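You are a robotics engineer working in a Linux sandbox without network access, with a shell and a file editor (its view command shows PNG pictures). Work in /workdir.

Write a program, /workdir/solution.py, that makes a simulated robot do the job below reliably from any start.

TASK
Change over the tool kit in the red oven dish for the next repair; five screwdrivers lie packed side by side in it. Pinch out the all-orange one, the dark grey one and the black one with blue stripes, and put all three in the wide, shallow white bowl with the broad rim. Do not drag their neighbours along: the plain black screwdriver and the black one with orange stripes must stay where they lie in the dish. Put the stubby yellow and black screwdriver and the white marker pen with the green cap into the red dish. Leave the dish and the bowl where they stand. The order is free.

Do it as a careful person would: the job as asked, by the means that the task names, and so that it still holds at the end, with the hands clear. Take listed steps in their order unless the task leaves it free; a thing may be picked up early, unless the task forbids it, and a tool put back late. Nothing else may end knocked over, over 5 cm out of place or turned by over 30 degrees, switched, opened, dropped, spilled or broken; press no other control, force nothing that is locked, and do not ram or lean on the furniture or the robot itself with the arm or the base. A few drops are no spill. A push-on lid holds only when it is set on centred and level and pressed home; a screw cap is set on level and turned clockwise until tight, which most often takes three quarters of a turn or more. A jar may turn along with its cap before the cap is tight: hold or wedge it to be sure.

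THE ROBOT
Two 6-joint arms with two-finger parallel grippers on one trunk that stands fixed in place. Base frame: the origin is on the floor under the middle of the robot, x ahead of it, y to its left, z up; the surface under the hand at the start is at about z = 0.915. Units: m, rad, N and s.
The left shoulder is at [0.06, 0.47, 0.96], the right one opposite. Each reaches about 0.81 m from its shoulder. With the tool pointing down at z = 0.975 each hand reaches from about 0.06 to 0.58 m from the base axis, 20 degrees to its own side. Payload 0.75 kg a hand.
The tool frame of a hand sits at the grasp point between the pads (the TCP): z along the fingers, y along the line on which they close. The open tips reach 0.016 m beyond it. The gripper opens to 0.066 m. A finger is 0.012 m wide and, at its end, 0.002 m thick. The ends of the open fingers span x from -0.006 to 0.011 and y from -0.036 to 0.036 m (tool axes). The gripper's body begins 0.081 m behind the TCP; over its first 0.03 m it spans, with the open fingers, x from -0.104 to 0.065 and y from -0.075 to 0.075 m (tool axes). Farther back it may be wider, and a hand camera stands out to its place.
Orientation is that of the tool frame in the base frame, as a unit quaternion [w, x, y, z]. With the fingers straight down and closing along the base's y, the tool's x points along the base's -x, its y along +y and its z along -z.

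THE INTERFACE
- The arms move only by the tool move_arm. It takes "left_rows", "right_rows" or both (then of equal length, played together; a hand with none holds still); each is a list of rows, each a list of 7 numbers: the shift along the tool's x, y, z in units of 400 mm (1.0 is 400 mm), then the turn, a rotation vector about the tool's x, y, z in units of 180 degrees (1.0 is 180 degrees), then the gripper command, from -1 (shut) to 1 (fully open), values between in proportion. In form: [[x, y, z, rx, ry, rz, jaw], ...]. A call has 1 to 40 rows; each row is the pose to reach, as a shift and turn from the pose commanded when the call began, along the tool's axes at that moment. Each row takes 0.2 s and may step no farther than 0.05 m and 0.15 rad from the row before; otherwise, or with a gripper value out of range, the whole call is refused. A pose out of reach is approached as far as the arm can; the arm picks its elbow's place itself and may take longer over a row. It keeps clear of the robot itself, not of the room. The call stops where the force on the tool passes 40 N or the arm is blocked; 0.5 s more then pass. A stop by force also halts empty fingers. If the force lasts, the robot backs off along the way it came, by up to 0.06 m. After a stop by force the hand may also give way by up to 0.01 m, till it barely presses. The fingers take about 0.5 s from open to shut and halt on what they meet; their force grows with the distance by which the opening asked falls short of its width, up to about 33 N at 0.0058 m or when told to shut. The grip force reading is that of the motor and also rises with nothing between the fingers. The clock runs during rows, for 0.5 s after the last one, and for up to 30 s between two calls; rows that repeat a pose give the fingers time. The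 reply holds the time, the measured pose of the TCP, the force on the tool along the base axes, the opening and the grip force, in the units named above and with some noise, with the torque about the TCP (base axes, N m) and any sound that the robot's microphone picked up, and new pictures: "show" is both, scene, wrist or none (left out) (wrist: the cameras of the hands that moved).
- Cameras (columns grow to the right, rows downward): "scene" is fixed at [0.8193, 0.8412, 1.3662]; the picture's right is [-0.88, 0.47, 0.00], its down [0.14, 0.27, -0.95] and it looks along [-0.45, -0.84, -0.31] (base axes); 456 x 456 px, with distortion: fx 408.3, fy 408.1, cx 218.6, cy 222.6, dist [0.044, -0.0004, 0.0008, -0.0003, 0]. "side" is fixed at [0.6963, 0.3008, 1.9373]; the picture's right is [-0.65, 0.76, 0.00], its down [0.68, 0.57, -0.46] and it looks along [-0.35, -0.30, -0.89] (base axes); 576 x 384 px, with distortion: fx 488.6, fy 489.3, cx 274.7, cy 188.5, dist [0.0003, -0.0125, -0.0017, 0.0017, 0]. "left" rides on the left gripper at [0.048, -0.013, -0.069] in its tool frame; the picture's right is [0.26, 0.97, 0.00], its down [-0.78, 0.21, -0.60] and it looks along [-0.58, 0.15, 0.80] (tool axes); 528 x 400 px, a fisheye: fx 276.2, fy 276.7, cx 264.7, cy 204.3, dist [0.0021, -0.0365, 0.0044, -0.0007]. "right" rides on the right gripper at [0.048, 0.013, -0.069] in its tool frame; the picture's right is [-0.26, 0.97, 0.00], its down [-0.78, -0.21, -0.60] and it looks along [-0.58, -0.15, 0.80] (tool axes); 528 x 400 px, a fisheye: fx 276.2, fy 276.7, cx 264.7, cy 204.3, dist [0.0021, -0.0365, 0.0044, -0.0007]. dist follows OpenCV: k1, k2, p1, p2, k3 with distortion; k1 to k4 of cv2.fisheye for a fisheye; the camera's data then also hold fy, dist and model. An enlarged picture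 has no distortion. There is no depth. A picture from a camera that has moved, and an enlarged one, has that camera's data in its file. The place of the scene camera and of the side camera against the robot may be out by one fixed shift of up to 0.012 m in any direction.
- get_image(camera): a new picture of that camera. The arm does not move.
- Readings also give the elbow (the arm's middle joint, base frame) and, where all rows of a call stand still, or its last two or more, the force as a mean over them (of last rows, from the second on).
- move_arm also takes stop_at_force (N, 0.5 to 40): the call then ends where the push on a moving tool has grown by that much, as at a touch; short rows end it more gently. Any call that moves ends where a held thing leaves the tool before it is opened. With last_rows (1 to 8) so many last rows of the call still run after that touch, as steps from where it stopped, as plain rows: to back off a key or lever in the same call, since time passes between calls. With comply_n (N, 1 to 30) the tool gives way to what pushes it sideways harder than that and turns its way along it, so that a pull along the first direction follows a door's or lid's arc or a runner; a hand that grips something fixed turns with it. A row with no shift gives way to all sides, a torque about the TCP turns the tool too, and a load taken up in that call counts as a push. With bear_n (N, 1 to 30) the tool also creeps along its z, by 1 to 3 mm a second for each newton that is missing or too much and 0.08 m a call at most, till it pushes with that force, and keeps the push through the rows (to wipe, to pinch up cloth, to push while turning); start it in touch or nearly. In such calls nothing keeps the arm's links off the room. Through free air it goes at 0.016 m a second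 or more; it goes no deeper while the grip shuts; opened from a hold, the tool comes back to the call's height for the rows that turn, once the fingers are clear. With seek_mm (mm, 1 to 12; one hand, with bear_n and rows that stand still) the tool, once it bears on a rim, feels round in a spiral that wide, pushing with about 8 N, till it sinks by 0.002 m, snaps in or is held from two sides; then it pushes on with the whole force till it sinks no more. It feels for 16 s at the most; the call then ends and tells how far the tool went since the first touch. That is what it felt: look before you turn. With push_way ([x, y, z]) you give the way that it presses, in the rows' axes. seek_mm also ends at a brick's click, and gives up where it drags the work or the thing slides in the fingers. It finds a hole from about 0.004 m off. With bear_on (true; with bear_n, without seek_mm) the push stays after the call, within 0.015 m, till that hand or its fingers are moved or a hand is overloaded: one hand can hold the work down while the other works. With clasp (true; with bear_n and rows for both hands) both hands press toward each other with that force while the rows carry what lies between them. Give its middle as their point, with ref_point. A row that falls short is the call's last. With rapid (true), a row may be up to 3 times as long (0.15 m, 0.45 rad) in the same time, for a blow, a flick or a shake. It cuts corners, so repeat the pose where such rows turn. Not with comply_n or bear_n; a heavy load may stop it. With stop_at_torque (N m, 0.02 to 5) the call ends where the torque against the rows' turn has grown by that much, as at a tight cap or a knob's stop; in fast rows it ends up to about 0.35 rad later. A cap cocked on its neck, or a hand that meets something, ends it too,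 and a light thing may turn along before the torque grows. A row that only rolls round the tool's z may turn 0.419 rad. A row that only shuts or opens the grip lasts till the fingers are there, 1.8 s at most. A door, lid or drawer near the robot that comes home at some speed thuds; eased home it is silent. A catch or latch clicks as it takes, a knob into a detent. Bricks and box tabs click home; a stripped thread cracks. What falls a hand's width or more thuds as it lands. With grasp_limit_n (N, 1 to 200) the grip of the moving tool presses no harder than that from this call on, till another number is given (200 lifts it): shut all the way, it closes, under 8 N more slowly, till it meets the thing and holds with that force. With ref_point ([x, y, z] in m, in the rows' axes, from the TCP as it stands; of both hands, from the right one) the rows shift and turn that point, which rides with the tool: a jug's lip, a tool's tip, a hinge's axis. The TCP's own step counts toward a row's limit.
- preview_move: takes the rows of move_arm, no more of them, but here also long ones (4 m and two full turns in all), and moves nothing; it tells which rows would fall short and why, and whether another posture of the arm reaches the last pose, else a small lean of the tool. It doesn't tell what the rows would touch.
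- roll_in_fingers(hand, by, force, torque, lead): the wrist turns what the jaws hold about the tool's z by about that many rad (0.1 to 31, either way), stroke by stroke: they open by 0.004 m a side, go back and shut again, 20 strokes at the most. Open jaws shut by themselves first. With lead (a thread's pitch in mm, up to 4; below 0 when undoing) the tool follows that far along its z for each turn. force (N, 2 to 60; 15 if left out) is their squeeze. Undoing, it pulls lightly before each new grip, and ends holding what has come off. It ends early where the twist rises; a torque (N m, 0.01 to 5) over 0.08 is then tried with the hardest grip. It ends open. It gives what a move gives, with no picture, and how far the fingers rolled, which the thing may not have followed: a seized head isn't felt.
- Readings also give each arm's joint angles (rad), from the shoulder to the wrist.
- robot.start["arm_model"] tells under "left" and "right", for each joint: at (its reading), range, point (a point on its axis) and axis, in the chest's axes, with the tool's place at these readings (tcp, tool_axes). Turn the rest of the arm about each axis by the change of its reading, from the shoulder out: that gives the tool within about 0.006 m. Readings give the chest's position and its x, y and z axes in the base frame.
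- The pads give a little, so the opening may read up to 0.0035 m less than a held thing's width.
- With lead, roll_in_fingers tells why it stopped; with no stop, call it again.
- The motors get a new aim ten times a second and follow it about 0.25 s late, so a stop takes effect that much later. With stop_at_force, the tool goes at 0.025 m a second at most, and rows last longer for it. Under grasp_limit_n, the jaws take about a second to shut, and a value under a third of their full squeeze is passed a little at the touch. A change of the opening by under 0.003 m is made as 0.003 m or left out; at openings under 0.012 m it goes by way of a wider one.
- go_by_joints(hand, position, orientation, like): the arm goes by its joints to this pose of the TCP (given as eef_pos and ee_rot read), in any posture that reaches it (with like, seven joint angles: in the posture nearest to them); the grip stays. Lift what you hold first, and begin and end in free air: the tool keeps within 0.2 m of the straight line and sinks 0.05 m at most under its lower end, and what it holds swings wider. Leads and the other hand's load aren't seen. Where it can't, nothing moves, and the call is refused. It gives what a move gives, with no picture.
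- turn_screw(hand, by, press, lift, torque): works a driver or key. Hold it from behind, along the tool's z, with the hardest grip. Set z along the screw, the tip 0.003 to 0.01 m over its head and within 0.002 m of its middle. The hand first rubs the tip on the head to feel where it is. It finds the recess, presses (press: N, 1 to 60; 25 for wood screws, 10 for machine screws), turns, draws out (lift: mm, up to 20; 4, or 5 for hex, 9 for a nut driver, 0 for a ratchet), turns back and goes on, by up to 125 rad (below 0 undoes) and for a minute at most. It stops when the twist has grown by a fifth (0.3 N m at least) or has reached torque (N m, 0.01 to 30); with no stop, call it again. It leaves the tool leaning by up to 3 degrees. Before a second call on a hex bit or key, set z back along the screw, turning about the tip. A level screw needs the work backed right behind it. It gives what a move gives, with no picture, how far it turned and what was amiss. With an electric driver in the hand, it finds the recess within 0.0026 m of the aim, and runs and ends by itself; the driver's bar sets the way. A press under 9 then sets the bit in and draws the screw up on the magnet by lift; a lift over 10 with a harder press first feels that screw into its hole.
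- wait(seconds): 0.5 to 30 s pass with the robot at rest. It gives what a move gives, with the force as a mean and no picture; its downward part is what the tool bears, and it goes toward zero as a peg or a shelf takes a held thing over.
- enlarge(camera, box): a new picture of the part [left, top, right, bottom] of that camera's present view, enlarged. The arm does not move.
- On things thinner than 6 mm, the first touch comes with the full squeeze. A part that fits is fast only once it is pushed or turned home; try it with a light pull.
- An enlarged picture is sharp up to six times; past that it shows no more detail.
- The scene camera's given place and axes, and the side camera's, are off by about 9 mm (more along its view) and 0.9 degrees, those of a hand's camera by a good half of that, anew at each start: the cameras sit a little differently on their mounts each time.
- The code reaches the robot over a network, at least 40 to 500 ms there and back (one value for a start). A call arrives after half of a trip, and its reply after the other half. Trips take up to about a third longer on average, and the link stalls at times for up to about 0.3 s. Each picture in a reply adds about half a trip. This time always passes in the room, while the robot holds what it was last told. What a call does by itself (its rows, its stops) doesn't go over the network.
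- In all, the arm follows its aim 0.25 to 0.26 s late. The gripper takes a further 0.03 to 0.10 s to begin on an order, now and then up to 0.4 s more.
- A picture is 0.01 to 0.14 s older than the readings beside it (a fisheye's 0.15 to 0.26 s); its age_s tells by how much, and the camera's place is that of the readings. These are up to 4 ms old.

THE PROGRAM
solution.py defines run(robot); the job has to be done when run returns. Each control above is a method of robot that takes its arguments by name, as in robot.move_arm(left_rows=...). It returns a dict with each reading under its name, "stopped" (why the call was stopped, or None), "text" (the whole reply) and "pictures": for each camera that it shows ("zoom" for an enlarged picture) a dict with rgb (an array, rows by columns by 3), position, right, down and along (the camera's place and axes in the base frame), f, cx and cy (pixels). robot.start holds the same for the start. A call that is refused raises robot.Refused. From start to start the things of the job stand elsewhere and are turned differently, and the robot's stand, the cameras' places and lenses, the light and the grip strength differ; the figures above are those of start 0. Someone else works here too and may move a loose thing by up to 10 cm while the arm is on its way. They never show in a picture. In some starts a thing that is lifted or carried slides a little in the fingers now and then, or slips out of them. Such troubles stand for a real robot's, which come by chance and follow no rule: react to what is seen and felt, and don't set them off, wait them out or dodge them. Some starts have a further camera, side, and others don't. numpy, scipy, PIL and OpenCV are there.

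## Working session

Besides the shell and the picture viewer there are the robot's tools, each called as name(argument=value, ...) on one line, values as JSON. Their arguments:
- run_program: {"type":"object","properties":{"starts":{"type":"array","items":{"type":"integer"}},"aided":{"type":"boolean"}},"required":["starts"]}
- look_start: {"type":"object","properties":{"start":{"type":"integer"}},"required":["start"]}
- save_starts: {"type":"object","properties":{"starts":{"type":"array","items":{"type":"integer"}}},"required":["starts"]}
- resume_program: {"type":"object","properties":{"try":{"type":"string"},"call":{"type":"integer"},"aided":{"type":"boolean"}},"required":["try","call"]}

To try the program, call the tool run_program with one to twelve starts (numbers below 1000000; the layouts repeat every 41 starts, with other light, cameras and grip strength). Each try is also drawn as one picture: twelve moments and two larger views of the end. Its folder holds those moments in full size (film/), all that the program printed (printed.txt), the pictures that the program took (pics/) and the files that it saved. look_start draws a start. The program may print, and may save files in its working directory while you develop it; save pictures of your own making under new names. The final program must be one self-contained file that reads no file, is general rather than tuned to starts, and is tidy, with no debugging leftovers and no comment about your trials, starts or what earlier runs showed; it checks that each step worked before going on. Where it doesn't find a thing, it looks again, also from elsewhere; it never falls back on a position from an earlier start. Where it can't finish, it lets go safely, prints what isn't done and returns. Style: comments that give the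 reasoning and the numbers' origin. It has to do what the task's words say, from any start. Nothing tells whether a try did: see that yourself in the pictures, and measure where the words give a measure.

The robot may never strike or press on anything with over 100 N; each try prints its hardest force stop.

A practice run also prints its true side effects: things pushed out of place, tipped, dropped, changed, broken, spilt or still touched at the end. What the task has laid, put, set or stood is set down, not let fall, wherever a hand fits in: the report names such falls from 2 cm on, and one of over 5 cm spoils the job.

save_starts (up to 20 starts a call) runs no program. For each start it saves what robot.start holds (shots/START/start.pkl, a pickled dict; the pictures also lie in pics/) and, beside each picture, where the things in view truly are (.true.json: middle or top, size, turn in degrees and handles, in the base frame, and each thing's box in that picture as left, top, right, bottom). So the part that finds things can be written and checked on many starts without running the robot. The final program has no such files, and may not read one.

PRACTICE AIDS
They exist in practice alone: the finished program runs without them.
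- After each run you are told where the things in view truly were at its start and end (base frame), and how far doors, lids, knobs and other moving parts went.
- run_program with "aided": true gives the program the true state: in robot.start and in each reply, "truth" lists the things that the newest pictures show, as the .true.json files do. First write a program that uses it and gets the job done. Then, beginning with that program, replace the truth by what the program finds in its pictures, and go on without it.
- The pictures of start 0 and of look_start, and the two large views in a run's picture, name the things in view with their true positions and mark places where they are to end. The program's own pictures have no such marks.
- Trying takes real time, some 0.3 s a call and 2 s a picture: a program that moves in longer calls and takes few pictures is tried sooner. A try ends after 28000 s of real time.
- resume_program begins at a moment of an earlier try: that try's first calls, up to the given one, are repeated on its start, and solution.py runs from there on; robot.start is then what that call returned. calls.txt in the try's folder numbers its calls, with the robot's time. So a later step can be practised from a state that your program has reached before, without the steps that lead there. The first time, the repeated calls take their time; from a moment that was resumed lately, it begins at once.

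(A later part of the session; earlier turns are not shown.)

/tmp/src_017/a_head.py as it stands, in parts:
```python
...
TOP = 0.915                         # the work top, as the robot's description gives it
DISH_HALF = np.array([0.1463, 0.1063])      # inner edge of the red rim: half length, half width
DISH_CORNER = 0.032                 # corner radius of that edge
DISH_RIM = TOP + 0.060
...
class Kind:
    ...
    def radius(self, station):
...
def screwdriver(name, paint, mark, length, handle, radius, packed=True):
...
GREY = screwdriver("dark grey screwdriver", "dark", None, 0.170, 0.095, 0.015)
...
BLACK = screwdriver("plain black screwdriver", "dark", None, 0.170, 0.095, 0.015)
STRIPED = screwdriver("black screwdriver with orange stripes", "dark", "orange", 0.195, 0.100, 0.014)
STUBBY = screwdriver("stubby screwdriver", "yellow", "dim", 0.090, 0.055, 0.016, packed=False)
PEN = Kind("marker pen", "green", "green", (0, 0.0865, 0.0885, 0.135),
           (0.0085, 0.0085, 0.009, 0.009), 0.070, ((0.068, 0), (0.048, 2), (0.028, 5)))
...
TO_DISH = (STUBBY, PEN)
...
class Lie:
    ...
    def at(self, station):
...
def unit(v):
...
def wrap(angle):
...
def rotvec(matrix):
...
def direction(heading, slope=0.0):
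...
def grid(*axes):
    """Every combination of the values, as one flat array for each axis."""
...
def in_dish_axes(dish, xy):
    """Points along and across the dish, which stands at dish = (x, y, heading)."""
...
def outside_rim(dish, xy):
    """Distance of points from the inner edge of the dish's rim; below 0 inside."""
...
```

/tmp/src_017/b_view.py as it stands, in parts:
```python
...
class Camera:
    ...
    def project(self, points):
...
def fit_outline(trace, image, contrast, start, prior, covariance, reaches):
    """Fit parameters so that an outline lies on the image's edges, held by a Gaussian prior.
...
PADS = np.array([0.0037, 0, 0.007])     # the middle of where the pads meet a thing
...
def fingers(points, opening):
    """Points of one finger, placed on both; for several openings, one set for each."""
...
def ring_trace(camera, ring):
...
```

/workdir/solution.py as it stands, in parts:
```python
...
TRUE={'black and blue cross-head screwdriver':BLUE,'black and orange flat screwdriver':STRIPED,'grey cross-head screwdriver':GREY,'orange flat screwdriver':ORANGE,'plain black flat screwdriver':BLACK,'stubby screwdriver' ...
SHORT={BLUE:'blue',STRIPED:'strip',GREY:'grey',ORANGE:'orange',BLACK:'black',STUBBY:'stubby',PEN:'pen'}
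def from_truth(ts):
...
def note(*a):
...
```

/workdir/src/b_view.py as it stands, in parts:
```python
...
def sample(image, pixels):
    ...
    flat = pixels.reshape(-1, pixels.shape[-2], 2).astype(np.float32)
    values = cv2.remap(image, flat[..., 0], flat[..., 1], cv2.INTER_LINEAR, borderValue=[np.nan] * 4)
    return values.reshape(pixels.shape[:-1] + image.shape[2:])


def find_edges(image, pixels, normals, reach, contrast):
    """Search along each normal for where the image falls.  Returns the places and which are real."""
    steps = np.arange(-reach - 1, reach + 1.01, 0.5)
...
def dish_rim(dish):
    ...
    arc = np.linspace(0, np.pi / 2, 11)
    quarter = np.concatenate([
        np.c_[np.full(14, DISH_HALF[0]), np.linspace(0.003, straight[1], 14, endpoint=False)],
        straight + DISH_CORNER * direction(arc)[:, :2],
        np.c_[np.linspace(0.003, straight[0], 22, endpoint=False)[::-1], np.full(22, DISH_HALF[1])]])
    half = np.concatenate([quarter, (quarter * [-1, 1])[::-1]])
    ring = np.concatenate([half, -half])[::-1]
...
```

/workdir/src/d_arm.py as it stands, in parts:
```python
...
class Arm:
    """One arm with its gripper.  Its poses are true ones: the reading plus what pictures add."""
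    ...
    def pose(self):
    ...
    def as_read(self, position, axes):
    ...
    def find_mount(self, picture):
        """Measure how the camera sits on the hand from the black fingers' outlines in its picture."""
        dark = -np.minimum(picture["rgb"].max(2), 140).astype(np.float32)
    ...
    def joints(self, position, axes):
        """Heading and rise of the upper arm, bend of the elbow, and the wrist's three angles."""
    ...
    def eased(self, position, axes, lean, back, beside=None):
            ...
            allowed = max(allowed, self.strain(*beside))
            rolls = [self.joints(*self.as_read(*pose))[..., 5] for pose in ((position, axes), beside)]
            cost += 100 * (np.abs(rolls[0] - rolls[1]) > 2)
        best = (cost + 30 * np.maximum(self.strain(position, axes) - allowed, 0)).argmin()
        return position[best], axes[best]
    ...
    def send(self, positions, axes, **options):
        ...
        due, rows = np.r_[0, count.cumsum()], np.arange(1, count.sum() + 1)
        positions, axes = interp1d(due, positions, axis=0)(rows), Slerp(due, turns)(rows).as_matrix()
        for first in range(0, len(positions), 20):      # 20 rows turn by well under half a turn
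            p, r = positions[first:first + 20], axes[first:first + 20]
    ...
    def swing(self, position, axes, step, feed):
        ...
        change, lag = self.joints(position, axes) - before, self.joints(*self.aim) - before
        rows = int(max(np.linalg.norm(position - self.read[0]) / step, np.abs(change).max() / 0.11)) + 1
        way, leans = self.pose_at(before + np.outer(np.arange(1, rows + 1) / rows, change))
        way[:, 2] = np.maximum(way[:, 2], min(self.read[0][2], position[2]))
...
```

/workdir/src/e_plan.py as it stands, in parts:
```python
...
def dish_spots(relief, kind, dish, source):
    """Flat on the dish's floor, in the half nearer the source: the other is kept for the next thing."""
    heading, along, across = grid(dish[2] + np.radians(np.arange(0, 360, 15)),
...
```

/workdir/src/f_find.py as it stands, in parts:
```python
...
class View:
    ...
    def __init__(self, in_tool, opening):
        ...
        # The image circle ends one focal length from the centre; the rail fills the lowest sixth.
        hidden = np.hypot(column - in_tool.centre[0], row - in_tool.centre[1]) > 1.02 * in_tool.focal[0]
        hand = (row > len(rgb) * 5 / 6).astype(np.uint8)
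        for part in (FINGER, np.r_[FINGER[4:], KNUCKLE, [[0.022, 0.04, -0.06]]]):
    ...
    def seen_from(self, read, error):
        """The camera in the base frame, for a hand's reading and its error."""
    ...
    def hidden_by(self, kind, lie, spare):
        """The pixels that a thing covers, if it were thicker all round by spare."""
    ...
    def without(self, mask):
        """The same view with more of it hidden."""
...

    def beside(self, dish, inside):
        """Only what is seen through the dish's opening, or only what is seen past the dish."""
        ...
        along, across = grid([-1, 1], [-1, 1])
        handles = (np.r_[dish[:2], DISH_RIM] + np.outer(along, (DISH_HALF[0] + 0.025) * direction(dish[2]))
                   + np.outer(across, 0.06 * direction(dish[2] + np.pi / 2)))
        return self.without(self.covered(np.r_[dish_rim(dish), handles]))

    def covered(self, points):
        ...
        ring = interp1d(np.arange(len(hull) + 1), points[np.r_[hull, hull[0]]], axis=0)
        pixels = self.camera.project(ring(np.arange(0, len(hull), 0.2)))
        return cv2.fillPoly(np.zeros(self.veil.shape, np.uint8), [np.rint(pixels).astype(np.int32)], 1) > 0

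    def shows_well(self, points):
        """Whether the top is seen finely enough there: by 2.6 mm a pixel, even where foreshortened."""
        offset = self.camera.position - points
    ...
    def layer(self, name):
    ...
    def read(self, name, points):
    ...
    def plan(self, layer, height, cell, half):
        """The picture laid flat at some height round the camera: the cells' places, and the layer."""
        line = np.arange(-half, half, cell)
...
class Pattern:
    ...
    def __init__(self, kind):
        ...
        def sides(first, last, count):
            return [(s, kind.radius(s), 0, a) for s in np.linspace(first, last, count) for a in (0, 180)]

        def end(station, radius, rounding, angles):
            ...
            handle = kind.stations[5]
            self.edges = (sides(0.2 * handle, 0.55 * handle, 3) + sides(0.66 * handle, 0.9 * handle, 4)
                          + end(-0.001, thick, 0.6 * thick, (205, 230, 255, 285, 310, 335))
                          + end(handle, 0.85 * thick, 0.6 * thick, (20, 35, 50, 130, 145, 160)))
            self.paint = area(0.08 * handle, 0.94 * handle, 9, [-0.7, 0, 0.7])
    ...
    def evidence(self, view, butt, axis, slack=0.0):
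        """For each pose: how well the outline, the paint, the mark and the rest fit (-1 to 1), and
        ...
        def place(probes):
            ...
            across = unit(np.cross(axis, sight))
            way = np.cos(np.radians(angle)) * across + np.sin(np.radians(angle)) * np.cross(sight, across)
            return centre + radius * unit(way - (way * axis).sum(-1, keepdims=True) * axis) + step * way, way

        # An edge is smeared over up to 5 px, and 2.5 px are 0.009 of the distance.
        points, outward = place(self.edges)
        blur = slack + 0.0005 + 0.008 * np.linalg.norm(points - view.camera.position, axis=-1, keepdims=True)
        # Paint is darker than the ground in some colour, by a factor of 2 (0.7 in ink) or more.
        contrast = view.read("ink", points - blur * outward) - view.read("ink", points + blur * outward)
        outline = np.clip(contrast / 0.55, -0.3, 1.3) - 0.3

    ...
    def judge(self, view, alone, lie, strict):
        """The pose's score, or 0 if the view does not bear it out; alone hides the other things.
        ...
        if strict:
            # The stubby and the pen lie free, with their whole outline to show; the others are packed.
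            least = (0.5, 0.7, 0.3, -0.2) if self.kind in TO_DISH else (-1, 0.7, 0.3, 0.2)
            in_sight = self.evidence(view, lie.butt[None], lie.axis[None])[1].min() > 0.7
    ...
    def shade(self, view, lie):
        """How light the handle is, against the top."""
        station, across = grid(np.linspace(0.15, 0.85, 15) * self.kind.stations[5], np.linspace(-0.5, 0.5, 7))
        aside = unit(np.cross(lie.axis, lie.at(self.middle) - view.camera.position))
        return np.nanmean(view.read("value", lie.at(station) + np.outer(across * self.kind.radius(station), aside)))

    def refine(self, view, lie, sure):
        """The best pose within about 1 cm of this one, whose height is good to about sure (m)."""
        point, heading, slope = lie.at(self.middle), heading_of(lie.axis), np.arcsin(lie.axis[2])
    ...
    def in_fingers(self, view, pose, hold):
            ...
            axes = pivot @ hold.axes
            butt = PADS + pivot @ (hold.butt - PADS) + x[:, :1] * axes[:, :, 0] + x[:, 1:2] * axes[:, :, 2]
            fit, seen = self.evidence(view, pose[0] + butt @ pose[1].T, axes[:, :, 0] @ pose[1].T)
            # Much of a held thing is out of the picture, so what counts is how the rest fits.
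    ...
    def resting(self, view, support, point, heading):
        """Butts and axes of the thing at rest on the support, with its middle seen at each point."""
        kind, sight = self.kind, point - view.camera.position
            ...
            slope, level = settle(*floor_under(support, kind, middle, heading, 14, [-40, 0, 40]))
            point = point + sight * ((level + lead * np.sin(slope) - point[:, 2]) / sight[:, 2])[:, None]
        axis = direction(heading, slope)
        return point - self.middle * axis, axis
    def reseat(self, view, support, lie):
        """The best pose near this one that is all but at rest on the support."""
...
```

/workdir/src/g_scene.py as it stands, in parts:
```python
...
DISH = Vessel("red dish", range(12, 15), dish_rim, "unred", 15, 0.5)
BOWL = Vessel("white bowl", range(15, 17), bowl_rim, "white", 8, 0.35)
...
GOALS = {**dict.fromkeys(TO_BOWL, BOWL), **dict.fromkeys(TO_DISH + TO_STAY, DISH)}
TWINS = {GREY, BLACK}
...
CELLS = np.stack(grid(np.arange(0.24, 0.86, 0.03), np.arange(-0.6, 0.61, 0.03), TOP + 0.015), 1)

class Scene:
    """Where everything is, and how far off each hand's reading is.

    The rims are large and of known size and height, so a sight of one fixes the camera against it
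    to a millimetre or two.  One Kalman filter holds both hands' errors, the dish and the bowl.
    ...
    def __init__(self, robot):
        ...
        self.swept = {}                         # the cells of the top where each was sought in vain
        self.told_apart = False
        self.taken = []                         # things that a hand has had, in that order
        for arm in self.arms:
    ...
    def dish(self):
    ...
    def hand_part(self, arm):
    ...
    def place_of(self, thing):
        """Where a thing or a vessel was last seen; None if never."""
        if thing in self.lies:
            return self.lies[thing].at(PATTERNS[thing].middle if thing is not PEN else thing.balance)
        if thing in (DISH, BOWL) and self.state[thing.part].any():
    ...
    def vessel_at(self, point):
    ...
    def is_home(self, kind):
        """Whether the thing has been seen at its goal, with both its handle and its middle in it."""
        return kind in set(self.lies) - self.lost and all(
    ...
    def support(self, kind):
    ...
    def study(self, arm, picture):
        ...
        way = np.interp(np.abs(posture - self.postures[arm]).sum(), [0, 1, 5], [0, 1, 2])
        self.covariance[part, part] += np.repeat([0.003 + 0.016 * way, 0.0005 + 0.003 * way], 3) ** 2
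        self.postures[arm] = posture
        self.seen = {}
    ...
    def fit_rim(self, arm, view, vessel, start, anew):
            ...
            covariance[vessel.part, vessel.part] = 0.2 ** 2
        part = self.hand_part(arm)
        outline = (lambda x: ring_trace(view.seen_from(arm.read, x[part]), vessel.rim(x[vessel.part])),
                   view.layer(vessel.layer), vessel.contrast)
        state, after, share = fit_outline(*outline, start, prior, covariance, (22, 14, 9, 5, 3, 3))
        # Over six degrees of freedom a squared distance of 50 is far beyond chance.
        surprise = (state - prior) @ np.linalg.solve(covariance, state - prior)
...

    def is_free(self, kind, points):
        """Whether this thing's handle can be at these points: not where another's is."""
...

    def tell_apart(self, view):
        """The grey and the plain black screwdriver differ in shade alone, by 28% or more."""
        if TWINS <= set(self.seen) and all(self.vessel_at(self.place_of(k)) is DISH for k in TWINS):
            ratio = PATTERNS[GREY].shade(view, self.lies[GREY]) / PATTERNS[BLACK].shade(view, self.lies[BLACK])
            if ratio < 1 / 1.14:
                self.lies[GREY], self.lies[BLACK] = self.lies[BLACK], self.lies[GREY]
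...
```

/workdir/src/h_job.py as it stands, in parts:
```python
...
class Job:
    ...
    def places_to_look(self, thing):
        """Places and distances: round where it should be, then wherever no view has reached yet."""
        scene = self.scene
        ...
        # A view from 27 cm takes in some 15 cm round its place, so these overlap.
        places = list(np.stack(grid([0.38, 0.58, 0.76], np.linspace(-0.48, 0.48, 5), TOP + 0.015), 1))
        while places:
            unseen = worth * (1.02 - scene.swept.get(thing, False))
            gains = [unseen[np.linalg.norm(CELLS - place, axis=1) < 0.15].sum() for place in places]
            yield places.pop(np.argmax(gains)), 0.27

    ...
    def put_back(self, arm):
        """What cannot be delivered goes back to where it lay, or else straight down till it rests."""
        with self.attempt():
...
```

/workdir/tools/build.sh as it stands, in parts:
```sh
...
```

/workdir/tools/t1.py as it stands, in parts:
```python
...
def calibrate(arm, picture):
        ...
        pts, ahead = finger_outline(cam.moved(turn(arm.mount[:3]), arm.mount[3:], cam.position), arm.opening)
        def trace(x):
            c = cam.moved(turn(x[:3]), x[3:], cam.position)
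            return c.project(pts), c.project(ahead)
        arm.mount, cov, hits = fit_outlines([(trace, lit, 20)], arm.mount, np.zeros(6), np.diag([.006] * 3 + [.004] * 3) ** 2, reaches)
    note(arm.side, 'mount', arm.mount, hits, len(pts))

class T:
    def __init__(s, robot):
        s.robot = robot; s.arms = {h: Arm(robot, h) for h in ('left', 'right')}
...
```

```bash
cd /workdir && python - <<'EOF'
def sub(p, pairs):
    s=open(p).read()
    for a,b in pairs:
        assert s.count(a)==1,(p,a,s.count(a))
        s=s.replace(a,b)
    open(p,'w').write(s)

s=open('src/g_scene.py').read()
old=s[s.index("    def is_free("):s.index("    def tell_apart(")]
new='''    def rivals(self, kind, across):
        """How the things lie that this one might be mistaken for, and so must keep apart from.

        One that lies across the others must show its colours well, so then only its twin counts.
        """
        return {other: lie for other, lie in self.lies.items() if other is not kind
                and ({kind, other} == TWINS or not (across or other in self.lost))}

    def track(self, view, kind):
        """Measure a thing again where it lay, if the view shows that place well."""
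        pattern, lie = PATTERNS[kind], self.lies[kind]
        if not view.shows_well(lie.at(pattern.middle)):
            return
        rivals = self.rivals(kind, kind in self.across)
        zone = view.beside(self.dish, self.vessel_at(self.place_of(kind)) is DISH)
        alone = zone.without_things(rivals)
        if pattern.evidence(alone, lie.butt[None], lie.axis[None])[1][:2].min() > 0.45:
            lie = pattern.reseat(alone, self.support(kind), lie)
            self.lost.add(kind)
            if is_free(rivals, lie.at(pattern.middle)):
                self.offer(kind, lie, pattern.judge(zone, alone, lie, False), kind in self.across)

    def offer(self, kind, lie, score, across):
        """Of the poses that one view allows, the best counts."""
        if score > self.seen.get(kind, 0):
            self.lies[kind], self.seen[kind] = lie, score
            self.across = self.across | {kind} if across else self.across - {kind}
            self.lost.discard(kind)
            self.swept.pop(kind, None)

    def seek(self, view, kinds):
        """Search the whole of the newest view for these things."""
        if self.place_of(DISH) is None:
            return
        around = CELLS[:, None] + 0.05 * direction(np.arange(8) * np.pi / 4)
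        swept = (np.isfinite(view.beside(self.dish, False).read("value", around))
                 & view.shows_well(around)).all(1) | (outside_rim(self.dish, CELLS) < 0)
        for kind in (kind for kind in PATTERNS if kind in kinds):
            self.swept[kind] = self.swept.get(kind, False) | swept
            self.search(view, kind, False)
            if kind in self.taken and kind in self.lost:
                self.search(view, kind, True)
        self.tell_apart(view)

    def search(self, view, kind, across):
        pattern, rivals = PATTERNS[kind], self.rivals(kind, across)
        # Until a thing has been seen, the task says which side of the dish's wall it is on.
        for inside in (True, False) if kind in self.lies else (kind not in TO_DISH,):
            zone = view.beside(self.dish, inside)
            alone = zone.without_things(rivals)
            for lie in pattern.search(alone, self.support(kind), partial(is_free, rivals)):
                vessel = self.vessel_at(lie.at(pattern.middle))
                if (vessel is DISH) == inside:
                    # Where they were put, things lie close together and each shows less.
                    expected = kind in self.taken and vessel is GOALS[kind] and not across
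                    self.offer(kind, lie, pattern.judge(zone, alone, lie, not expected), across)

'''
sub('src/g_scene.py',[(old,new),
('''        self.told_apart = False
''','''        self.across = set()                     # things that lie across others
        self.told_apart = False                 # the twins
'''),
('''

class Scene:
''','''

def is_free(things, points):
    """Whether a handle can be at these points: not where the handle of one of these things is."""
    free = np.ones(points.shape[:-1], bool)
    for kind, lie in things.items():
        offset = points[..., :2] - lie.at(PATTERNS[kind].middle)[:2]
        along = np.clip(offset @ lie.axis[:2], -0.02, 0.02)
        free &= np.linalg.norm(offset - np.multiply.outer(along, lie.axis[:2]), axis=-1) > 0.013
    return free


class Scene:
'''),
('''            return self.lies[thing].at(PATTERNS[thing].middle if thing is not PEN else thing.balance)''',
 '''            return self.lies[thing].at(thing.balance if thing is PEN else PATTERNS[thing].middle)'''),
('''"""Whether the thing has been seen at its goal, with both its handle and its middle in it."""''',
 '''"""Whether the thing has been seen with both its handle and its middle in its goal."""'''),
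('''        self.covariance[part, part] += np.repeat([0.003 + 0.016 * way, 0.0005 + 0.003 * way], 3) ** 2
''','''        drift = np.repeat([0.003 + 0.016 * way, 0.0005 + 0.003 * way], 3)
        self.covariance[part, part] += drift ** 2
'''),
('''        part = self.hand_part(arm)
        outline = (lambda x: ring_trace(view.seen_from(arm.read, x[part]), vessel.rim(x[vessel.part])),
                   view.layer(vessel.layer), vessel.contrast)
        state, after, share = fit_outline(*outline, start, prior, covariance, (22, 14, 9, 5, 3, 3))
''','''
        def trace(x):
            camera = view.seen_from(arm.read, x[self.hand_part(arm)])
            return ring_trace(camera, vessel.rim(x[vessel.part]))

        state, after, share = fit_outline(trace, view.layer(vessel.layer), vessel.contrast,
                                          start, prior, covariance, (22, 14, 9, 5, 3, 3))
'''),
('''            ratio = PATTERNS[GREY].shade(view, self.lies[GREY]) / PATTERNS[BLACK].shade(view, self.lies[BLACK])
''','''            ratio = np.divide(*(PATTERNS[k].shade(view, self.lies[k]) for k in (GREY, BLACK)))
'''),
])

sub('src/a_head.py',[('''STRIPED = screwdriver("black screwdriver with orange stripes", "dark", "orange", 0.195, 0.100, 0.014)''',
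'''STRIPED = screwdriver("black screwdriver with orange stripes", "dark", "orange",
                      0.195, 0.100, 0.014)''')])
sub('src/b_view.py',[
('''    values = cv2.remap(image, flat[..., 0], flat[..., 1], cv2.INTER_LINEAR, borderValue=[np.nan] * 4)''',
 '''    values = cv2.remap(image, flat[..., 0], flat[..., 1], cv2.INTER_LINEAR,
                       borderValue=[np.nan] * 4)'''),
('''"""Search along each normal for where the image falls.  Returns the places and which are real."""''',
 '''"""The place along each normal where the image falls, and whether it is a real edge."""'''),
('''    quarter = np.concatenate([
        np.c_[np.full(14, DISH_HALF[0]), np.linspace(0.003, straight[1], 14, endpoint=False)],
        straight + DISH_CORNER * direction(arc)[:, :2],
        np.c_[np.linspace(0.003, straight[0], 22, endpoint=False)[::-1], np.full(22, DISH_HALF[1])]])
''','''    quarter = np.concatenate([
        np.c_[np.full(14, DISH_HALF[0]), np.linspace(0.003, straight[1], 15)[:-1]],
        straight + DISH_CORNER * direction(arc)[:, :2],
        np.c_[np.linspace(straight[0], 0.003, 23)[1:], np.full(22, DISH_HALF[1])]])
''')])
sub('src/d_arm.py',[
('''"""Measure how the camera sits on the hand from the black fingers' outlines in its picture."""''',
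 '''"""Measure how the camera sits on the hand, from the outlines of the black fingers."""'''),
('''            rolls = [self.joints(*self.as_read(*pose))[..., 5] for pose in ((position, axes), beside)]
            cost += 100 * (np.abs(rolls[0] - rolls[1]) > 2)
''','''            change = self.joints(position, axes) - self.joints(*beside)
            cost += 100 * (np.abs(change[:, 5]) > 2)
'''),
('''        positions, axes = interp1d(due, positions, axis=0)(rows), Slerp(due, turns)(rows).as_matrix()
''','''        positions = interp1d(due, positions, axis=0)(rows)
        axes = Slerp(due, turns)(rows).as_matrix()
'''),
('''        rows = int(max(np.linalg.norm(position - self.read[0]) / step, np.abs(change).max() / 0.11)) + 1
''','''        distance = np.linalg.norm(position - self.read[0])
        rows = int(max(distance / step, np.abs(change).max() / 0.11)) + 1
''')])
sub('src/e_plan.py',[('''"""Flat on the dish's floor, in the half nearer the source: the other is kept for the next thing."""''',
'''"""Flat on the dish's floor, in the half nearer the source; the other is for the next thing."""''')])
sub('src/f_find.py',[
('''        hidden = np.hypot(column - in_tool.centre[0], row - in_tool.centre[1]) > 1.02 * in_tool.focal[0]
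''','''        off_centre = np.hypot(column - in_tool.centre[0], row - in_tool.centre[1])
        hidden = off_centre > 1.02 * in_tool.focal[0]
'''),
('''    def beside(self, dish, inside):''','''    def without_things(self, things):
        return self.without(np.any([self.hidden_by(*thing, 0) for thing in things.items()], axis=0))

    def beside(self, dish, inside):'''),
('''        handles = (np.r_[dish[:2], DISH_RIM] + np.outer(along, (DISH_HALF[0] + 0.025) * direction(dish[2]))
                   + np.outer(across, 0.06 * direction(dish[2] + np.pi / 2)))
''','''        handles = (np.r_[dish[:2], DISH_RIM]
                   + np.outer(along, (DISH_HALF[0] + 0.025) * direction(dish[2]))
                   + np.outer(across, 0.06 * direction(dish[2] + np.pi / 2)))
'''),
('''        pixels = self.camera.project(ring(np.arange(0, len(hull), 0.2)))
        return cv2.fillPoly(np.zeros(self.veil.shape, np.uint8), [np.rint(pixels).astype(np.int32)], 1) > 0
''','''        pixels = np.rint(self.camera.project(ring(np.arange(0, len(hull), 0.2))))
        return cv2.fillPoly(np.zeros(self.veil.shape, np.uint8), [pixels.astype(np.int32)], 1) > 0
'''),
('''"""Whether the top is seen finely enough there: by 2.6 mm a pixel, even where foreshortened."""''',
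 '''"""Whether a pixel covers no more than 2.6 mm of the top there, foreshortened as it is."""'''),
('''"""The picture laid flat at some height round the camera: the cells' places, and the layer."""''',
 '''"""The picture laid flat at some height round the camera: the cells' places and values."""'''),
('''            return [(s, kind.radius(s), 0, a) for s in np.linspace(first, last, count) for a in (0, 180)]
''','''            return [(station, kind.radius(station), 0, angle)
                    for station in np.linspace(first, last, count) for angle in (0, 180)]
'''),
('''            self.edges = (sides(0.2 * handle, 0.55 * handle, 3) + sides(0.66 * handle, 0.9 * handle, 4)
''','''            self.edges = (sides(0.2 * handle, 0.55 * handle, 3)
                          + sides(0.66 * handle, 0.9 * handle, 4)
'''),
('''            way = np.cos(np.radians(angle)) * across + np.sin(np.radians(angle)) * np.cross(sight, across)
            return centre + radius * unit(way - (way * axis).sum(-1, keepdims=True) * axis) + step * way, way
''','''            angle = np.radians(angle)
            way = np.cos(angle) * across + np.sin(angle) * np.cross(sight, across)
            spoke = unit(way - (way * axis).sum(-1, keepdims=True) * axis)
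            return centre + radius * spoke + step * way, way
'''),
('''        blur = slack + 0.0005 + 0.008 * np.linalg.norm(points - view.camera.position, axis=-1, keepdims=True)
''','''        distance = np.linalg.norm(points - view.camera.position, axis=-1, keepdims=True)
        step = (slack + 0.0005 + 0.008 * distance) * outward
'''),
('''        contrast = view.read("ink", points - blur * outward) - view.read("ink", points + blur * outward)
''','''        contrast = view.read("ink", points - step) - view.read("ink", points + step)
'''),
('''            # The stubby and the pen lie free, with their whole outline to show; the others are packed.
''','''            # The stubby and the pen lie free and show their whole outline; the others are packed.
'''),
('''        station, across = grid(np.linspace(0.15, 0.85, 15) * self.kind.stations[5], np.linspace(-0.5, 0.5, 7))
        aside = unit(np.cross(lie.axis, lie.at(self.middle) - view.camera.position))
        return np.nanmean(view.read("value", lie.at(station) + np.outer(across * self.kind.radius(station), aside)))
''','''        station, across = grid(np.linspace(0.15, 0.85, 15) * self.kind.stations[5],
                               np.linspace(-0.5, 0.5, 7))
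        aside = unit(np.cross(lie.axis, lie.at(self.middle) - view.camera.position))
        points = lie.at(station) + np.outer(across * self.kind.radius(station), aside)
        return np.nanmean(view.read("value", points))
'''),
('''            butt = PADS + pivot @ (hold.butt - PADS) + x[:, :1] * axes[:, :, 0] + x[:, 1:2] * axes[:, :, 2]
''','''            butt = (PADS + pivot @ (hold.butt - PADS)
                    + x[:, :1] * axes[:, :, 0] + x[:, 1:2] * axes[:, :, 2])
'''),
('''"""Butts and axes of the thing at rest on the support, with its middle seen at each point."""''',
 '''"""Butts and axes of the thing at rest on the support, its middle seen at each point."""'''),
('''            point = point + sight * ((level + lead * np.sin(slope) - point[:, 2]) / sight[:, 2])[:, None]
''','''            rise = level + lead * np.sin(slope) - point[:, 2]
            point = point + sight * (rise / sight[:, 2])[:, None]
'''),
])
sub('src/h_job.py',[
('''"""Places and distances: round where it should be, then wherever no view has reached yet."""''',
 '''"""Places and distances: round where it should be, then wherever no view has been yet."""'''),
('''        places = list(np.stack(grid([0.38, 0.58, 0.76], np.linspace(-0.48, 0.48, 5), TOP + 0.015), 1))
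''','''        places = [np.array([x, y, TOP + 0.015])
                  for x in (0.38, 0.58, 0.76) for y in np.linspace(-0.48, 0.48, 5)]
'''),
('''            gains = [unseen[np.linalg.norm(CELLS - place, axis=1) < 0.15].sum() for place in places]
''','''            gains = [unseen[np.linalg.norm(CELLS - at, axis=1) < 0.15].sum() for at in places]
'''),
('''"""What cannot be delivered goes back to where it lay, or else straight down till it rests."""''',
 '''"""What cannot be delivered goes back where it lay, or else straight down till it rests."""'''),
])
EOF
awk 'length>100{print FILENAME":"FNR": "$0}' src/*.py
cat > tools/watch.py <<'EOF'


_T = {}
def _report(S, arm, tag):
    ts = arm.reply.get('truth')
    s = f'{tag} {arm.side[0]} z={arm.read[0][2]:.3f} err={np.round(arm.error * 1e3).astype(int)} lost={[SHORT.get(k, k.name[:5]) for k in S.lost]}'
    s += ' rims %.2f %.2f' % (S.seen.get(DISH, 0), S.seen.get(BOWL, 0))
    if S.across: s += ' across %s' % [SHORT[k] for k in S.across]
    seen = {k: v for k, v in S.seen.items() if k in SHORT}
    if ts:
        _T.update({t['name']: t for t in ts}); d, b, _ = from_truth(_T.values()); Lt = from_truth(ts)[2]
        if d is not None and S.place_of(DISH) is not None:
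            dd = S.dish.copy(); dd[2] = d[2] + wrap(2 * (dd[2] - d[2])) / 2
            def off(p, q): return np.round(1e3 * np.r_[in_dish_axes(dd, p) - in_dish_axes(d, q), (p - q)[2:]]).astype(int)
            if b is not None and S.place_of(BOWL) is not None: s += ' bowl%s' % off(S.bowl, b)
            for k, sc in seen.items():
                if k in Lt: s += ' %s %.2f%s' % (SHORT[k], sc, off(S.lies[k].at(k.length / 2), Lt[k].at(k.length / 2)))
                else: s += ' %s %.2f?' % (SHORT[k], sc)
            if arm.load in Lt: s += ' HELD%s' % off(arm.hold.lie(*arm.pose).at(arm.load.length / 2), Lt[arm.load].at(arm.load.length / 2)) + ' slope %.0f tilt %s' % (np.degrees(np.arcsin(arm.hold.lie(*arm.pose).axis[2])), [t.get('tilt') for t in ts if TRUE.get(t['name']) is arm.load][0])
    else: s += ' ' + ' '.join('%s %.2f' % (SHORT[k], sc) for k, sc in seen.items())
    note(s)
def _after(owner, name, f):
    g = owner[name] if isinstance(owner, dict) else getattr(owner, name)
    def w(*a, **k):
        r = g(*a, **k); f(r, *a); return r
    if isinstance(owner, dict): owner[name] = w
    else: setattr(owner, name, w)
def _studied(v, S, arm, picture): S._arm = arm; _report(S, arm, 'look')
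_after(Scene, 'study', _studied)
_after(Scene, 'seek', lambda r, S, view, kinds: kinds and _report(S, S._arm, 'seek'))
def _q(arm, m): return arm.joints(*arm.as_read(m.position, m.axes))[2:].round(2)
_after(globals(), 'best_transfer', lambda r, arms, src, kind, *a: r[0] and note('== plan', SHORT[kind], r[0].side, r[1].cost, r[1].hold.axes[:, 0].round(2), r[1].hold.butt.round(3), r[1].axes[:, 2].round(2), _q(*r)))
_after(Job, 'aim_again', lambda r, J, arm, kind, g: note('again', kind in J.scene.seen, r.cost, ((r.position - g.position) * 1e3).round(1)))
_after(Job, 'plan_release', lambda r, J, arm, *a: note('release', r.cost, r.position, r.axes[:, 2].round(2), _q(arm, r)))
_after(Pattern, 'in_fingers', lambda r, P, view, pose, h: note('inhand', 0, np.degrees(rotvec(r.axes @ h.axes.T)[1]), ((r.butt - h.butt) * 1e3).round(1)))
_setjaw, _letgo = Arm.set_jaw, Job.let_go
def _wjaw(arm, opening):
    if opening == 0: note('at grasp', ((arm.pose[0] - arm.errand.position) * 1e3).round(1), 'F', arm.reply[arm.side + '_force'][2])
    _setjaw(arm, opening)
    if opening == 0: note('shut', arm.opening, arm.errand.hold.width, arm.reply[arm.side + '_grip_force'])
def _wletgo(J, arm, opening):
    if arm.errand: note('at release', ((arm.pose[0] - arm.errand.position) * 1e3).round(1), 'F', arm.reply[arm.side + '_force'][2])
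    _letgo(J, arm, opening)
Arm.set_jaw, Job.let_go = _wjaw, _wletgo
_print = print
def print(s):
    note(s.replace('Setback:', 'SETBACK'))
    if not s.startswith('Setback'): _print(s)
EOF
tools/build.sh && grep -n "note(\|SHORT" solution.py; python tools/plan_test.py 0 26 37 2>&1 | tail -20 | cut -c1-200
```

```text
1712 solution.py
0 blue   r g 1.7 st 0.122 ax [-0.94 -0.34] op 0.025 lean 23 b 1.04| r 11.9 lean 35 b 0.59 head -109 slope 0 com [-0.006 -0.016  0.964] mid 0.050 sink 0.016 t 1.4
0 grey   r g 0.4 st 0.117 ax [-0.94 -0.34] op 0.025 lean 20 b 1.16| r 10.2 lean 33 b 0.54 head -109 slope 4 com [-0.028  0.01   0.958] mid 0.039 sink 0.002 t 1.4
0 orange r g 1.9 st 0.114 ax [-0.94 -0.34] op 0.025 lean 20 b 1.32| r 23.1 lean 36 b 0.43 head -109 slope -1 com [ 0.024 -0.022  0.966] mid 0.042 sink 0.015 t 2.0
0 stubby r g 0.4 st 0.026 ax [-0.97 -0.26] op 0.052 lean 15 b 0.81| r 1.0 lean 21 b 1.40 head -105 slope -6 com [-0.025 -0.05   0.938] mid 0.067 sink 0.002 t 0.5
0 pen    l g 1.6 st 0.060 ax [0.91 0.42] op 0.037 lean 24 b 1.46| r 1.1 lean 24 b 0.81 head -89 slope 0 com [-0.025  0.05   0.932] mid 0.058 sink 0.002 t 0.9
26 blue   l g 6.7 st 0.121 ax [-0.97 -0.26] op 0.017 lean 33 b 0.64| r 22.1 lean 34 b 0.42 head -170 slope -1 com [-0.02   0.017  0.968] mid 0.054 sink 0.018 t 1.5
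26 grey   l g 3.6 st 0.117 ax [-0.97 -0.26] op 0.025 lean 19 b 0.63| r 28.9 lean 36 b 0.59 head -170 slope -6 com [-0.007  0.039  0.977] mid 0.047 sink 0.009 t 2.0
26 orange l g 4.1 st 0.108 ax [-0.94 -0.34] op 0.025 lean 20 b 0.55| r 28.5 lean 37 b 0.38 head 180 slope -2 com [-0.022 -0.02   0.969] mid 0.045 sink 0.023 t 2.1
26 stubby r g 8.6 st 0.077 ax [-0.97 -0.26] op 0.017 lean 28 b 0.76| r 1.1 lean 15 b 0.98 head -90 slope -1 com [ 0.    -0.05   0.939] mid 0.061 sink 0.002 t 0.5
26 pen    l g 1.1 st 0.064 ax [1. 0.] op 0.037 lean 0 b 1.77| r 1.0 lean 0 b 1.27 head -89 slope 0 com [-0.025  0.05   0.932] mid 0.058 sink 0.002 t 0.7
37 blue   r g 1.7 st 0.122 ax [-0.94 -0.34] op 0.025 lean 23 b 0.94| r 17.3 lean 35 b 0.42 head -120 slope 0 com [-0.017 -0.01   0.964] mid 0.051 sink 0.016 t 1.3
37 grey   r g 0.4 st 0.117 ax [-0.94 -0.34] op 0.025 lean 20 b 1.08| r 19.7 lean 37 b 0.62 head -109 slope -2 com [-0.038  0.013  0.97 ] mid 0.047 sink 0.011 t 1.8
37 orange r g 4.8 st 0.108 ax [-0.91 -0.42] op 0.025 lean 24 b 1.31| r 21.6 lean 40 b 0.54 head -130 slope -3 com [ 0.009 -0.036  0.968] mid 0.050 sink 0.022 t 1.9
37 stubby r g 21.3 st 0.080 ax [-0.91 -0.42] op 0.025 lean 38 b 0.34| r 1.1 lean 26 b 1.62 head -120 slope 0 com [-0.012 -0.05   0.939] mid 0.063 sink 0.002 t 0.5
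37 pen    l g 6.7 st 0.040 ax [0.91 0.42] op 0.037 lean 24 b 0.65| r 5.7 lean 31 b 0.67 head -75 slope 5 com [-0.013  0.05   0.938] mid 0.054 sink 0.008 t 1.2
```

run_program(starts=[205,206,207,208])

```text
start 205: the program ran to its end; ended at 265 s after 135 calls; force stops 0; side effects: none; picture: runs/018_start205/film.png
truly, at the start (base frame, m): grey cross-head screwdriver middle [0.432, -0.07, 0.936], turned -90.0 degrees; pasta bowl middle [0.67, -0.08, 0.937], turned -90.0 degrees; black and blue cross-head screwdriver middle [0.5, -0.08, 0.937], turned -90.0 degrees; orange flat screwdriver middle [0.397, -0.065, 0.935], turned -90.0 degrees; stubby screwdriver middle [0.589, -0.304, 0.931], turned 156.0 degrees; oven dish middle [0.43, -0.08, 0.945], turned -90.0 degrees; marker pen middle [0.357, 0.218, 0.924], turned 66.0 degrees; plain black flat screwdriver middle [0.362, -0.07, 0.936], turned -90.0 degrees; black and orange flat screwdriver middle [0.466, -0.078, 0.935], turned -90.0 degrees; multimeter dial middle [0.629, 0.22, 0.95], turned to -60.0 degrees (shut -60.0, open 60.0); red probe middle [0.639, 0.145, 0.921], turned -180.0 degrees
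truly, at the end (base frame, m): grey cross-head screwdriver middle [0.63, -0.111, 0.952], turned -112.0 degrees; pasta bowl middle [0.669, -0.081, 0.937], turned -91.0 degrees; black and blue cross-head screwdriver middle [0.654, -0.134, 0.954], turned -113.0 degrees; orange flat screwdriver middle [0.629, -0.03, 0.961], turned -174.0 degrees; stubby screwdriver middle [0.406, -0.125, 0.935], turned 121.0 degrees; oven dish middle [0.43, -0.08, 0.945], turned -90.0 degrees; marker pen middle [0.419, -0.03, 0.93], turned -90.0 degrees; long cross-head screwdriver middle [0.578, 0.563, 0.928], turned -87.0 degrees
truly, parts that move: multimeter dial turns from -60 (shut) to 60 (open) degrees: -60 at the start, -60 to -60 on the way, -60 at the end; centre right drawer slides from 0 (shut) to 420 (open) mm: 0 at the start, 0 to 0 on the way, 0 at the end; centre left drawer slides from 0 (shut) to 420 (open) mm: 0 at the start, 0 to 0 on the way, 0 at the end

start 206: the program ran to its end; ended at 299 s after 133 calls; force stops 1, the hardest at 40 N; side effects: none; picture: runs/018_start206/film.png
truly, at the start (base frame, m): grey cross-head screwdriver middle [0.382, -0.02, 0.936], turned -90.0 degrees; pasta bowl middle [0.62, -0.03, 0.937], turned -90.0 degrees; black and blue cross-head screwdriver middle [0.45, -0.03, 0.937], turned -90.0 degrees; orange flat screwdriver middle [0.347, -0.015, 0.935], turned -90.0 degrees; stubby screwdriver middle [0.548, -0.272, 0.931], turned -163.0 degrees; oven dish middle [0.38, -0.03, 0.945], turned -90.0 degrees; marker pen middle [0.377, 0.315, 0.924], turned 47.0 degrees; plain black flat screwdriver middle [0.312, -0.02, 0.936], turned -90.0 degrees; black and orange flat screwdriver middle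 [0.416, -0.028, 0.935], turned -90.0 degrees; multimeter dial middle [0.579, 0.27, 0.95], turned to -60.0 degrees (shut -60.0, open 60.0); red probe middle [0.589, 0.195, 0.921], turned -180.0 degrees; multimeter middle [0.6, 0.27, 0.93], turned -90.0 degrees; centre right drawer middle [0.437, -0.191, 0.752], slid to 0.0 (shut 0.0, open 0.42)
truly, at the end (base frame, m): grey cross-head screwdriver middle [0.577, -0.066, 0.953], turned -109.0 degrees; pasta bowl middle [0.62, -0.03, 0.937], turned -90.0 degrees; black and blue cross-head screwdriver middle [0.606, -0.075, 0.953], turned -110.0 degrees; orange flat screwdriver middle [0.639, -0.074, 0.95], turned -108.0 degrees; stubby screwdriver middle [0.368, -0.095, 0.935], turned -104.0 degrees; oven dish middle [0.38, -0.03, 0.945], turned -90.0 degrees; marker pen middle [0.379, 0.02, 0.93], turned -90.0 degrees; multimeter dial middle [0.579, 0.27, 0.95], turned to -60.0 degrees (shut -60.0, open 60.0); black probe middle [0.589, 0.345, 0.921], turned 180.0 degrees; long cross-head screwdriver middle [0.528, 0.613, 0.928], turned -87.0 degrees; multimeter middle [0.6, 0.27, 0.93], turned -90.0 degrees; probe thermometer middle [0.575, 0.605, 0.923], turned -90.0 degrees
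truly, parts that move: multimeter dial turns from -60 (shut) to 60 (open) degrees: -60 at the start, -60 to -60 on the way, -60 at the end; centre right drawer slides from 0 (shut) to 420 (open) mm: 0 at the start, 0 to 0 on the way, 0 at the end; centre left drawer slides from 0 (shut) to 420 (open) mm: 0 at the start, 0 to 0 on the way, 0 at the end

start 207: the program ran to its end; ended at 302 s after 120 calls; force stops 0; side effects: none; picture: runs/018_start207/film.png
truly, at the start (base frame, m): grey cross-head screwdriver middle [0.382, -0.07, 0.936], turned -90.0 degrees; pasta bowl middle [0.63, -0.078, 0.937], turned 173.0 degrees; black and blue cross-head screwdriver middle [0.45, -0.08, 0.937], turned -90.0 degrees; orange flat screwdriver middle [0.347, -0.065, 0.935], turned -90.0 degrees; stubby screwdriver middle [0.626, -0.257, 0.931], turned 42.0 degrees; oven dish middle [0.38, -0.08, 0.945], turned -90.0 degrees; marker pen middle [0.399, 0.136, 0.924], turned 171.0 degrees; plain black flat screwdriver middle [0.312, -0.07, 0.936], turned -90.0 degrees; black and orange flat screwdriver middle [0.416, -0.078, 0.935], turned -90.0 degrees; long cross-head screwdriver middle [0.528, 0.563, 0.928], turned -87.0 degrees; probe thermometer middle [0.575, 0.555, 0.923], turned -90.0 degrees; black probe middle [0.589, 0.295, 0.921], turned 180.0 degrees; multimeter dial middle [0.579, 0.22, 0.95], turned to -60.0 degrees (shut -60.0, open 60.0); centre right drawer middle [0.437, -0.241, 0.752], slid to 0.0 (shut 0.0, open 0.42)
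truly, at the end (base frame, m): grey cross-head screwdriver middle [0.6, -0.039, 0.952], turned 154.0 degrees; pasta bowl middle [0.629, -0.076, 0.937], turned 176.0 degrees; black and blue cross-head screwdriver middle [0.579, -0.063, 0.954], turned 155.0 degrees; orange flat screwdriver middle [0.586, -0.097, 0.953], turned 155.0 degrees; stubby screwdriver middle [0.364, -0.133, 0.935], turned 151.0 degrees; oven dish middle [0.38, -0.08, 0.945], turned -90.0 degrees; marker pen middle [0.367, -0.029, 0.93], turned 89.0 degrees; black probe middle [0.589, 0.295, 0.921], turned 180.0 degrees; multimeter dial middle [0.579, 0.22, 0.95], turned to -60.0 degrees (shut -60.0, open 60.0)
truly, parts that move: multimeter dial turns from -60 (shut) to 60 (open) degrees: -60 at the start, -60 to -60 on the way, -60 at the end; centre right drawer slides from 0 (shut) to 420 (open) mm: 0 at the start, 0 to 0 on the way, 0 at the end; centre left drawer slides from 0 (shut) to 420 (open) mm: 0 at the start, 0 to 0 on the way, 0 at the end

start 208: the program ran to its end; ended at 276 s after 137 calls; force stops 0; side effects: none; picture: runs/018_start208/film.png
truly, at the start (base frame, m): grey cross-head screwdriver middle [0.432, -0.07, 0.936], turned -90.0 degrees; pasta bowl middle [0.67, -0.08, 0.937], turned -90.0 degrees; black and blue cross-head screwdriver middle [0.5, -0.08, 0.937], turned -90.0 degrees; orange flat screwdriver middle [0.397, -0.065, 0.935], turned -90.0 degrees; stubby screwdriver middle [0.672, -0.263, 0.931], turned -46.0 degrees; oven dish middle [0.43, -0.08, 0.945], turned -90.0 degrees; marker pen middle [0.336, 0.26, 0.924], turned -156.0 degrees; plain black flat screwdriver middle [0.362, -0.07, 0.936], turned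 -90.0 degrees; black and orange flat screwdriver middle [0.466, -0.078, 0.935], turned -90.0 degrees; multimeter dial middle [0.629, 0.22, 0.95], turned to -60.0 degrees (shut -60.0, open 60.0); red probe middle [0.639, 0.145, 0.921], turned -180.0 degrees
truly, at the end (base frame, m): grey cross-head screwdriver middle [0.636, -0.118, 0.953], turned -107.0 degrees; pasta bowl middle [0.67, -0.08, 0.937], turned -90.0 degrees; black and blue cross-head screwdriver middle [0.661, -0.138, 0.955], turned -113.0 degrees; orange flat screwdriver middle [0.62, -0.078, 0.958], turned -118.0 degrees; stubby screwdriver middle [0.4, -0.119, 0.935], turned 90.0 degrees; oven dish middle [0.43, -0.08, 0.945], turned -90.0 degrees; marker pen middle [0.418, -0.027, 0.93], turned -90.0 degrees; long cross-head screwdriver middle [0.578, 0.563, 0.928], turned -87.0 degrees
truly, parts that move: multimeter dial turns from -60 (shut) to 60 (open) degrees: -60 at the start, -60 to -60 on the way, -60 at the end; centre right drawer slides from 0 (shut) to 420 (open) mm: 0 at the start, 0 to 0 on the way, 0 at the end; centre left drawer slides from 0 (shut) to 420 (open) mm: 0 at the start, 0 to 0 on the way, 0 at the end
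```

```bash
cd /workdir && cp solution.py /tmp/solution_018.py; mkdir -p keep; cp solution.py keep/solution_018.py; cat runs/018*/printed.txt; ls runs/018_start205; grep -n -i "stop" runs/018_start206/calls.txt | head; head -5 runs/018_start206/calls.txt | cut -c1-200
```

```text
calls.txt
film
film.png
pics
printed.txt
solution.py
1 3.6 s move_arm
2 6.6 s move_arm
3 7.8 s move_arm
4 23.1 s move_arm
5 24.5 s move_arm
```

View /workdir/runs/018_start205/film.png

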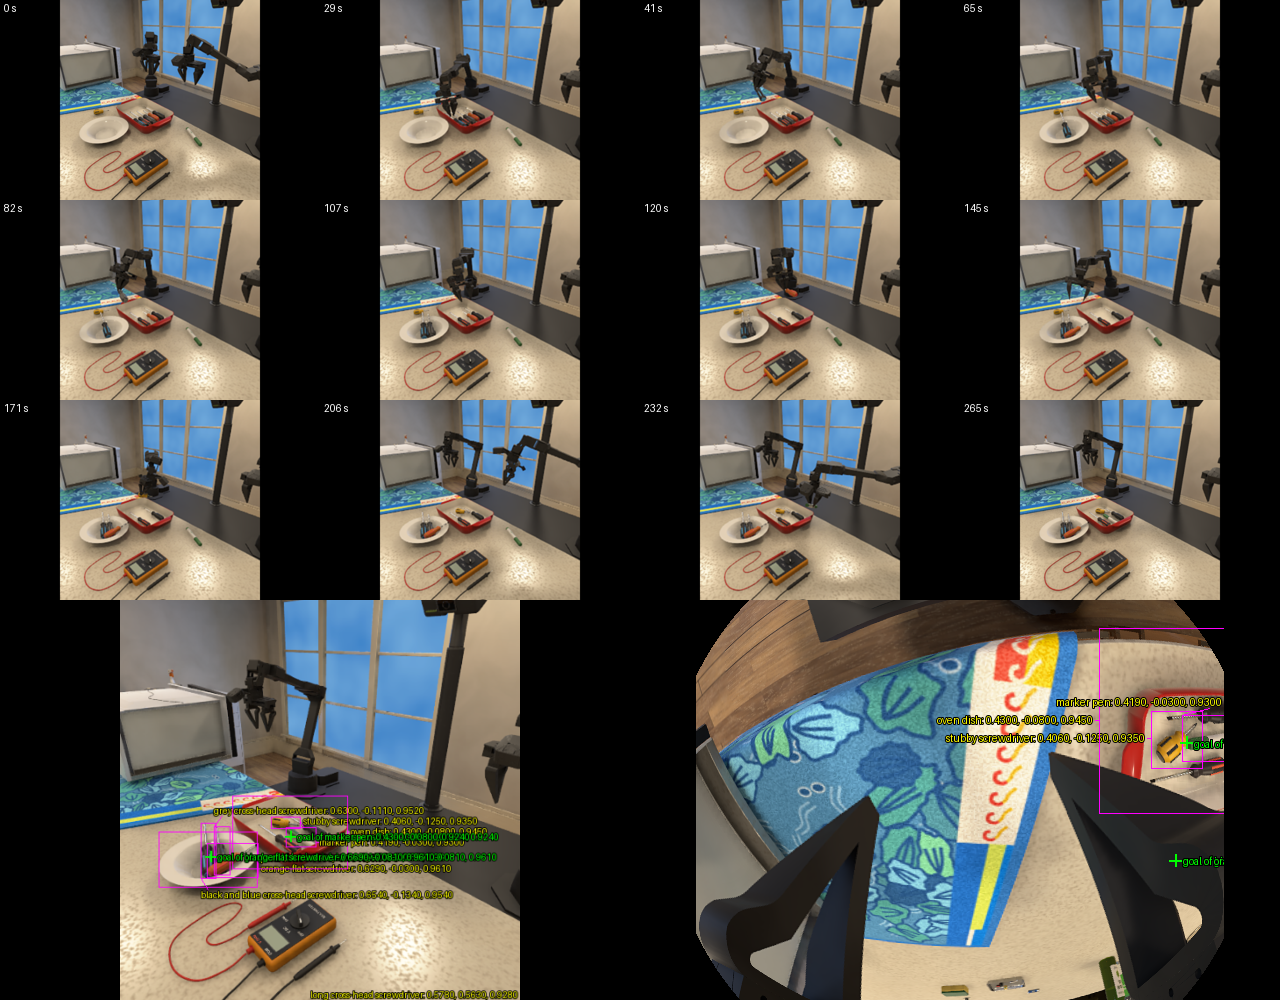

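```bash
cd /workdir && cat > tools/endpics.py <<'EOF'
# the last two wrist pictures (dish, bowl) of each try
import sys,glob,cv2; sys.path.insert(0,'/workdir/tools')
from mont import mont
ims=[];lab=[]
for d in sorted(sum([glob.glob(f'runs/{p}*') for p in sys.argv[2:]],[])):
    f=sorted(x for x in glob.glob(d+'/pics/*.png') if 'left' in x or 'right' in x)
    for x in {'both':f[-2:],'bowl':f[-1:],'dish':f[-2:-1]}[sys.argv[1]]:
        ims.append(cv2.imread(x)[20:290,110:420]); lab.append(d.split('start')[1])
mont(ims,'view/a.png',4,1,lab)
EOF
python tools/endpics.py both 018
```

```text
(no output)
```

View /workdir/view/a.png

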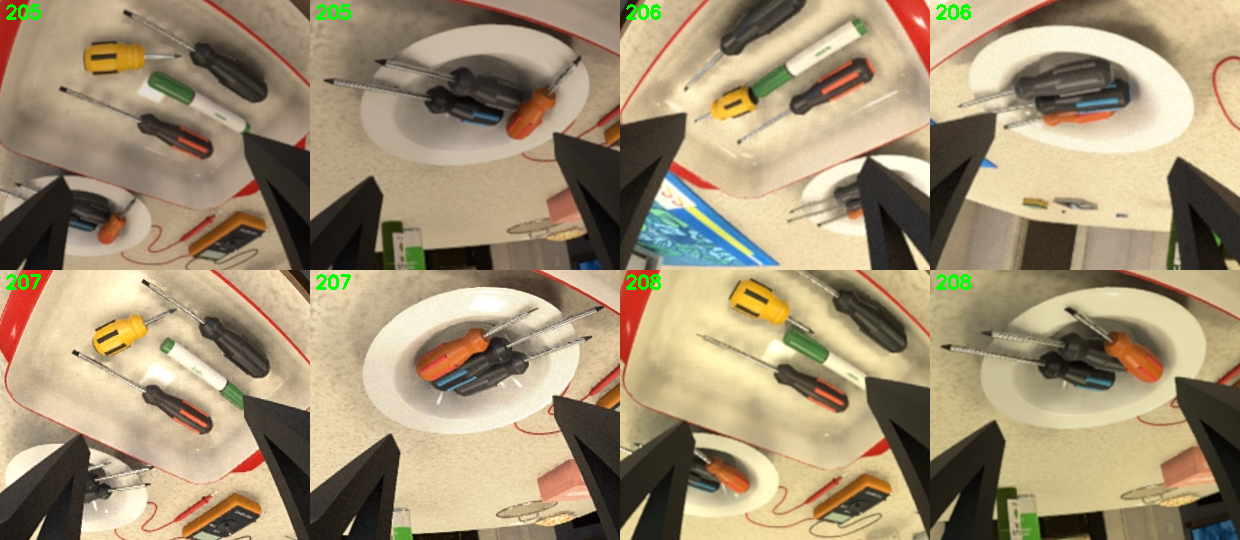

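```bash
cd /workdir && tools/build.sh tools/truth.py tools/watch.py tools/devlog.py
```

```text
1800 solution.py
```

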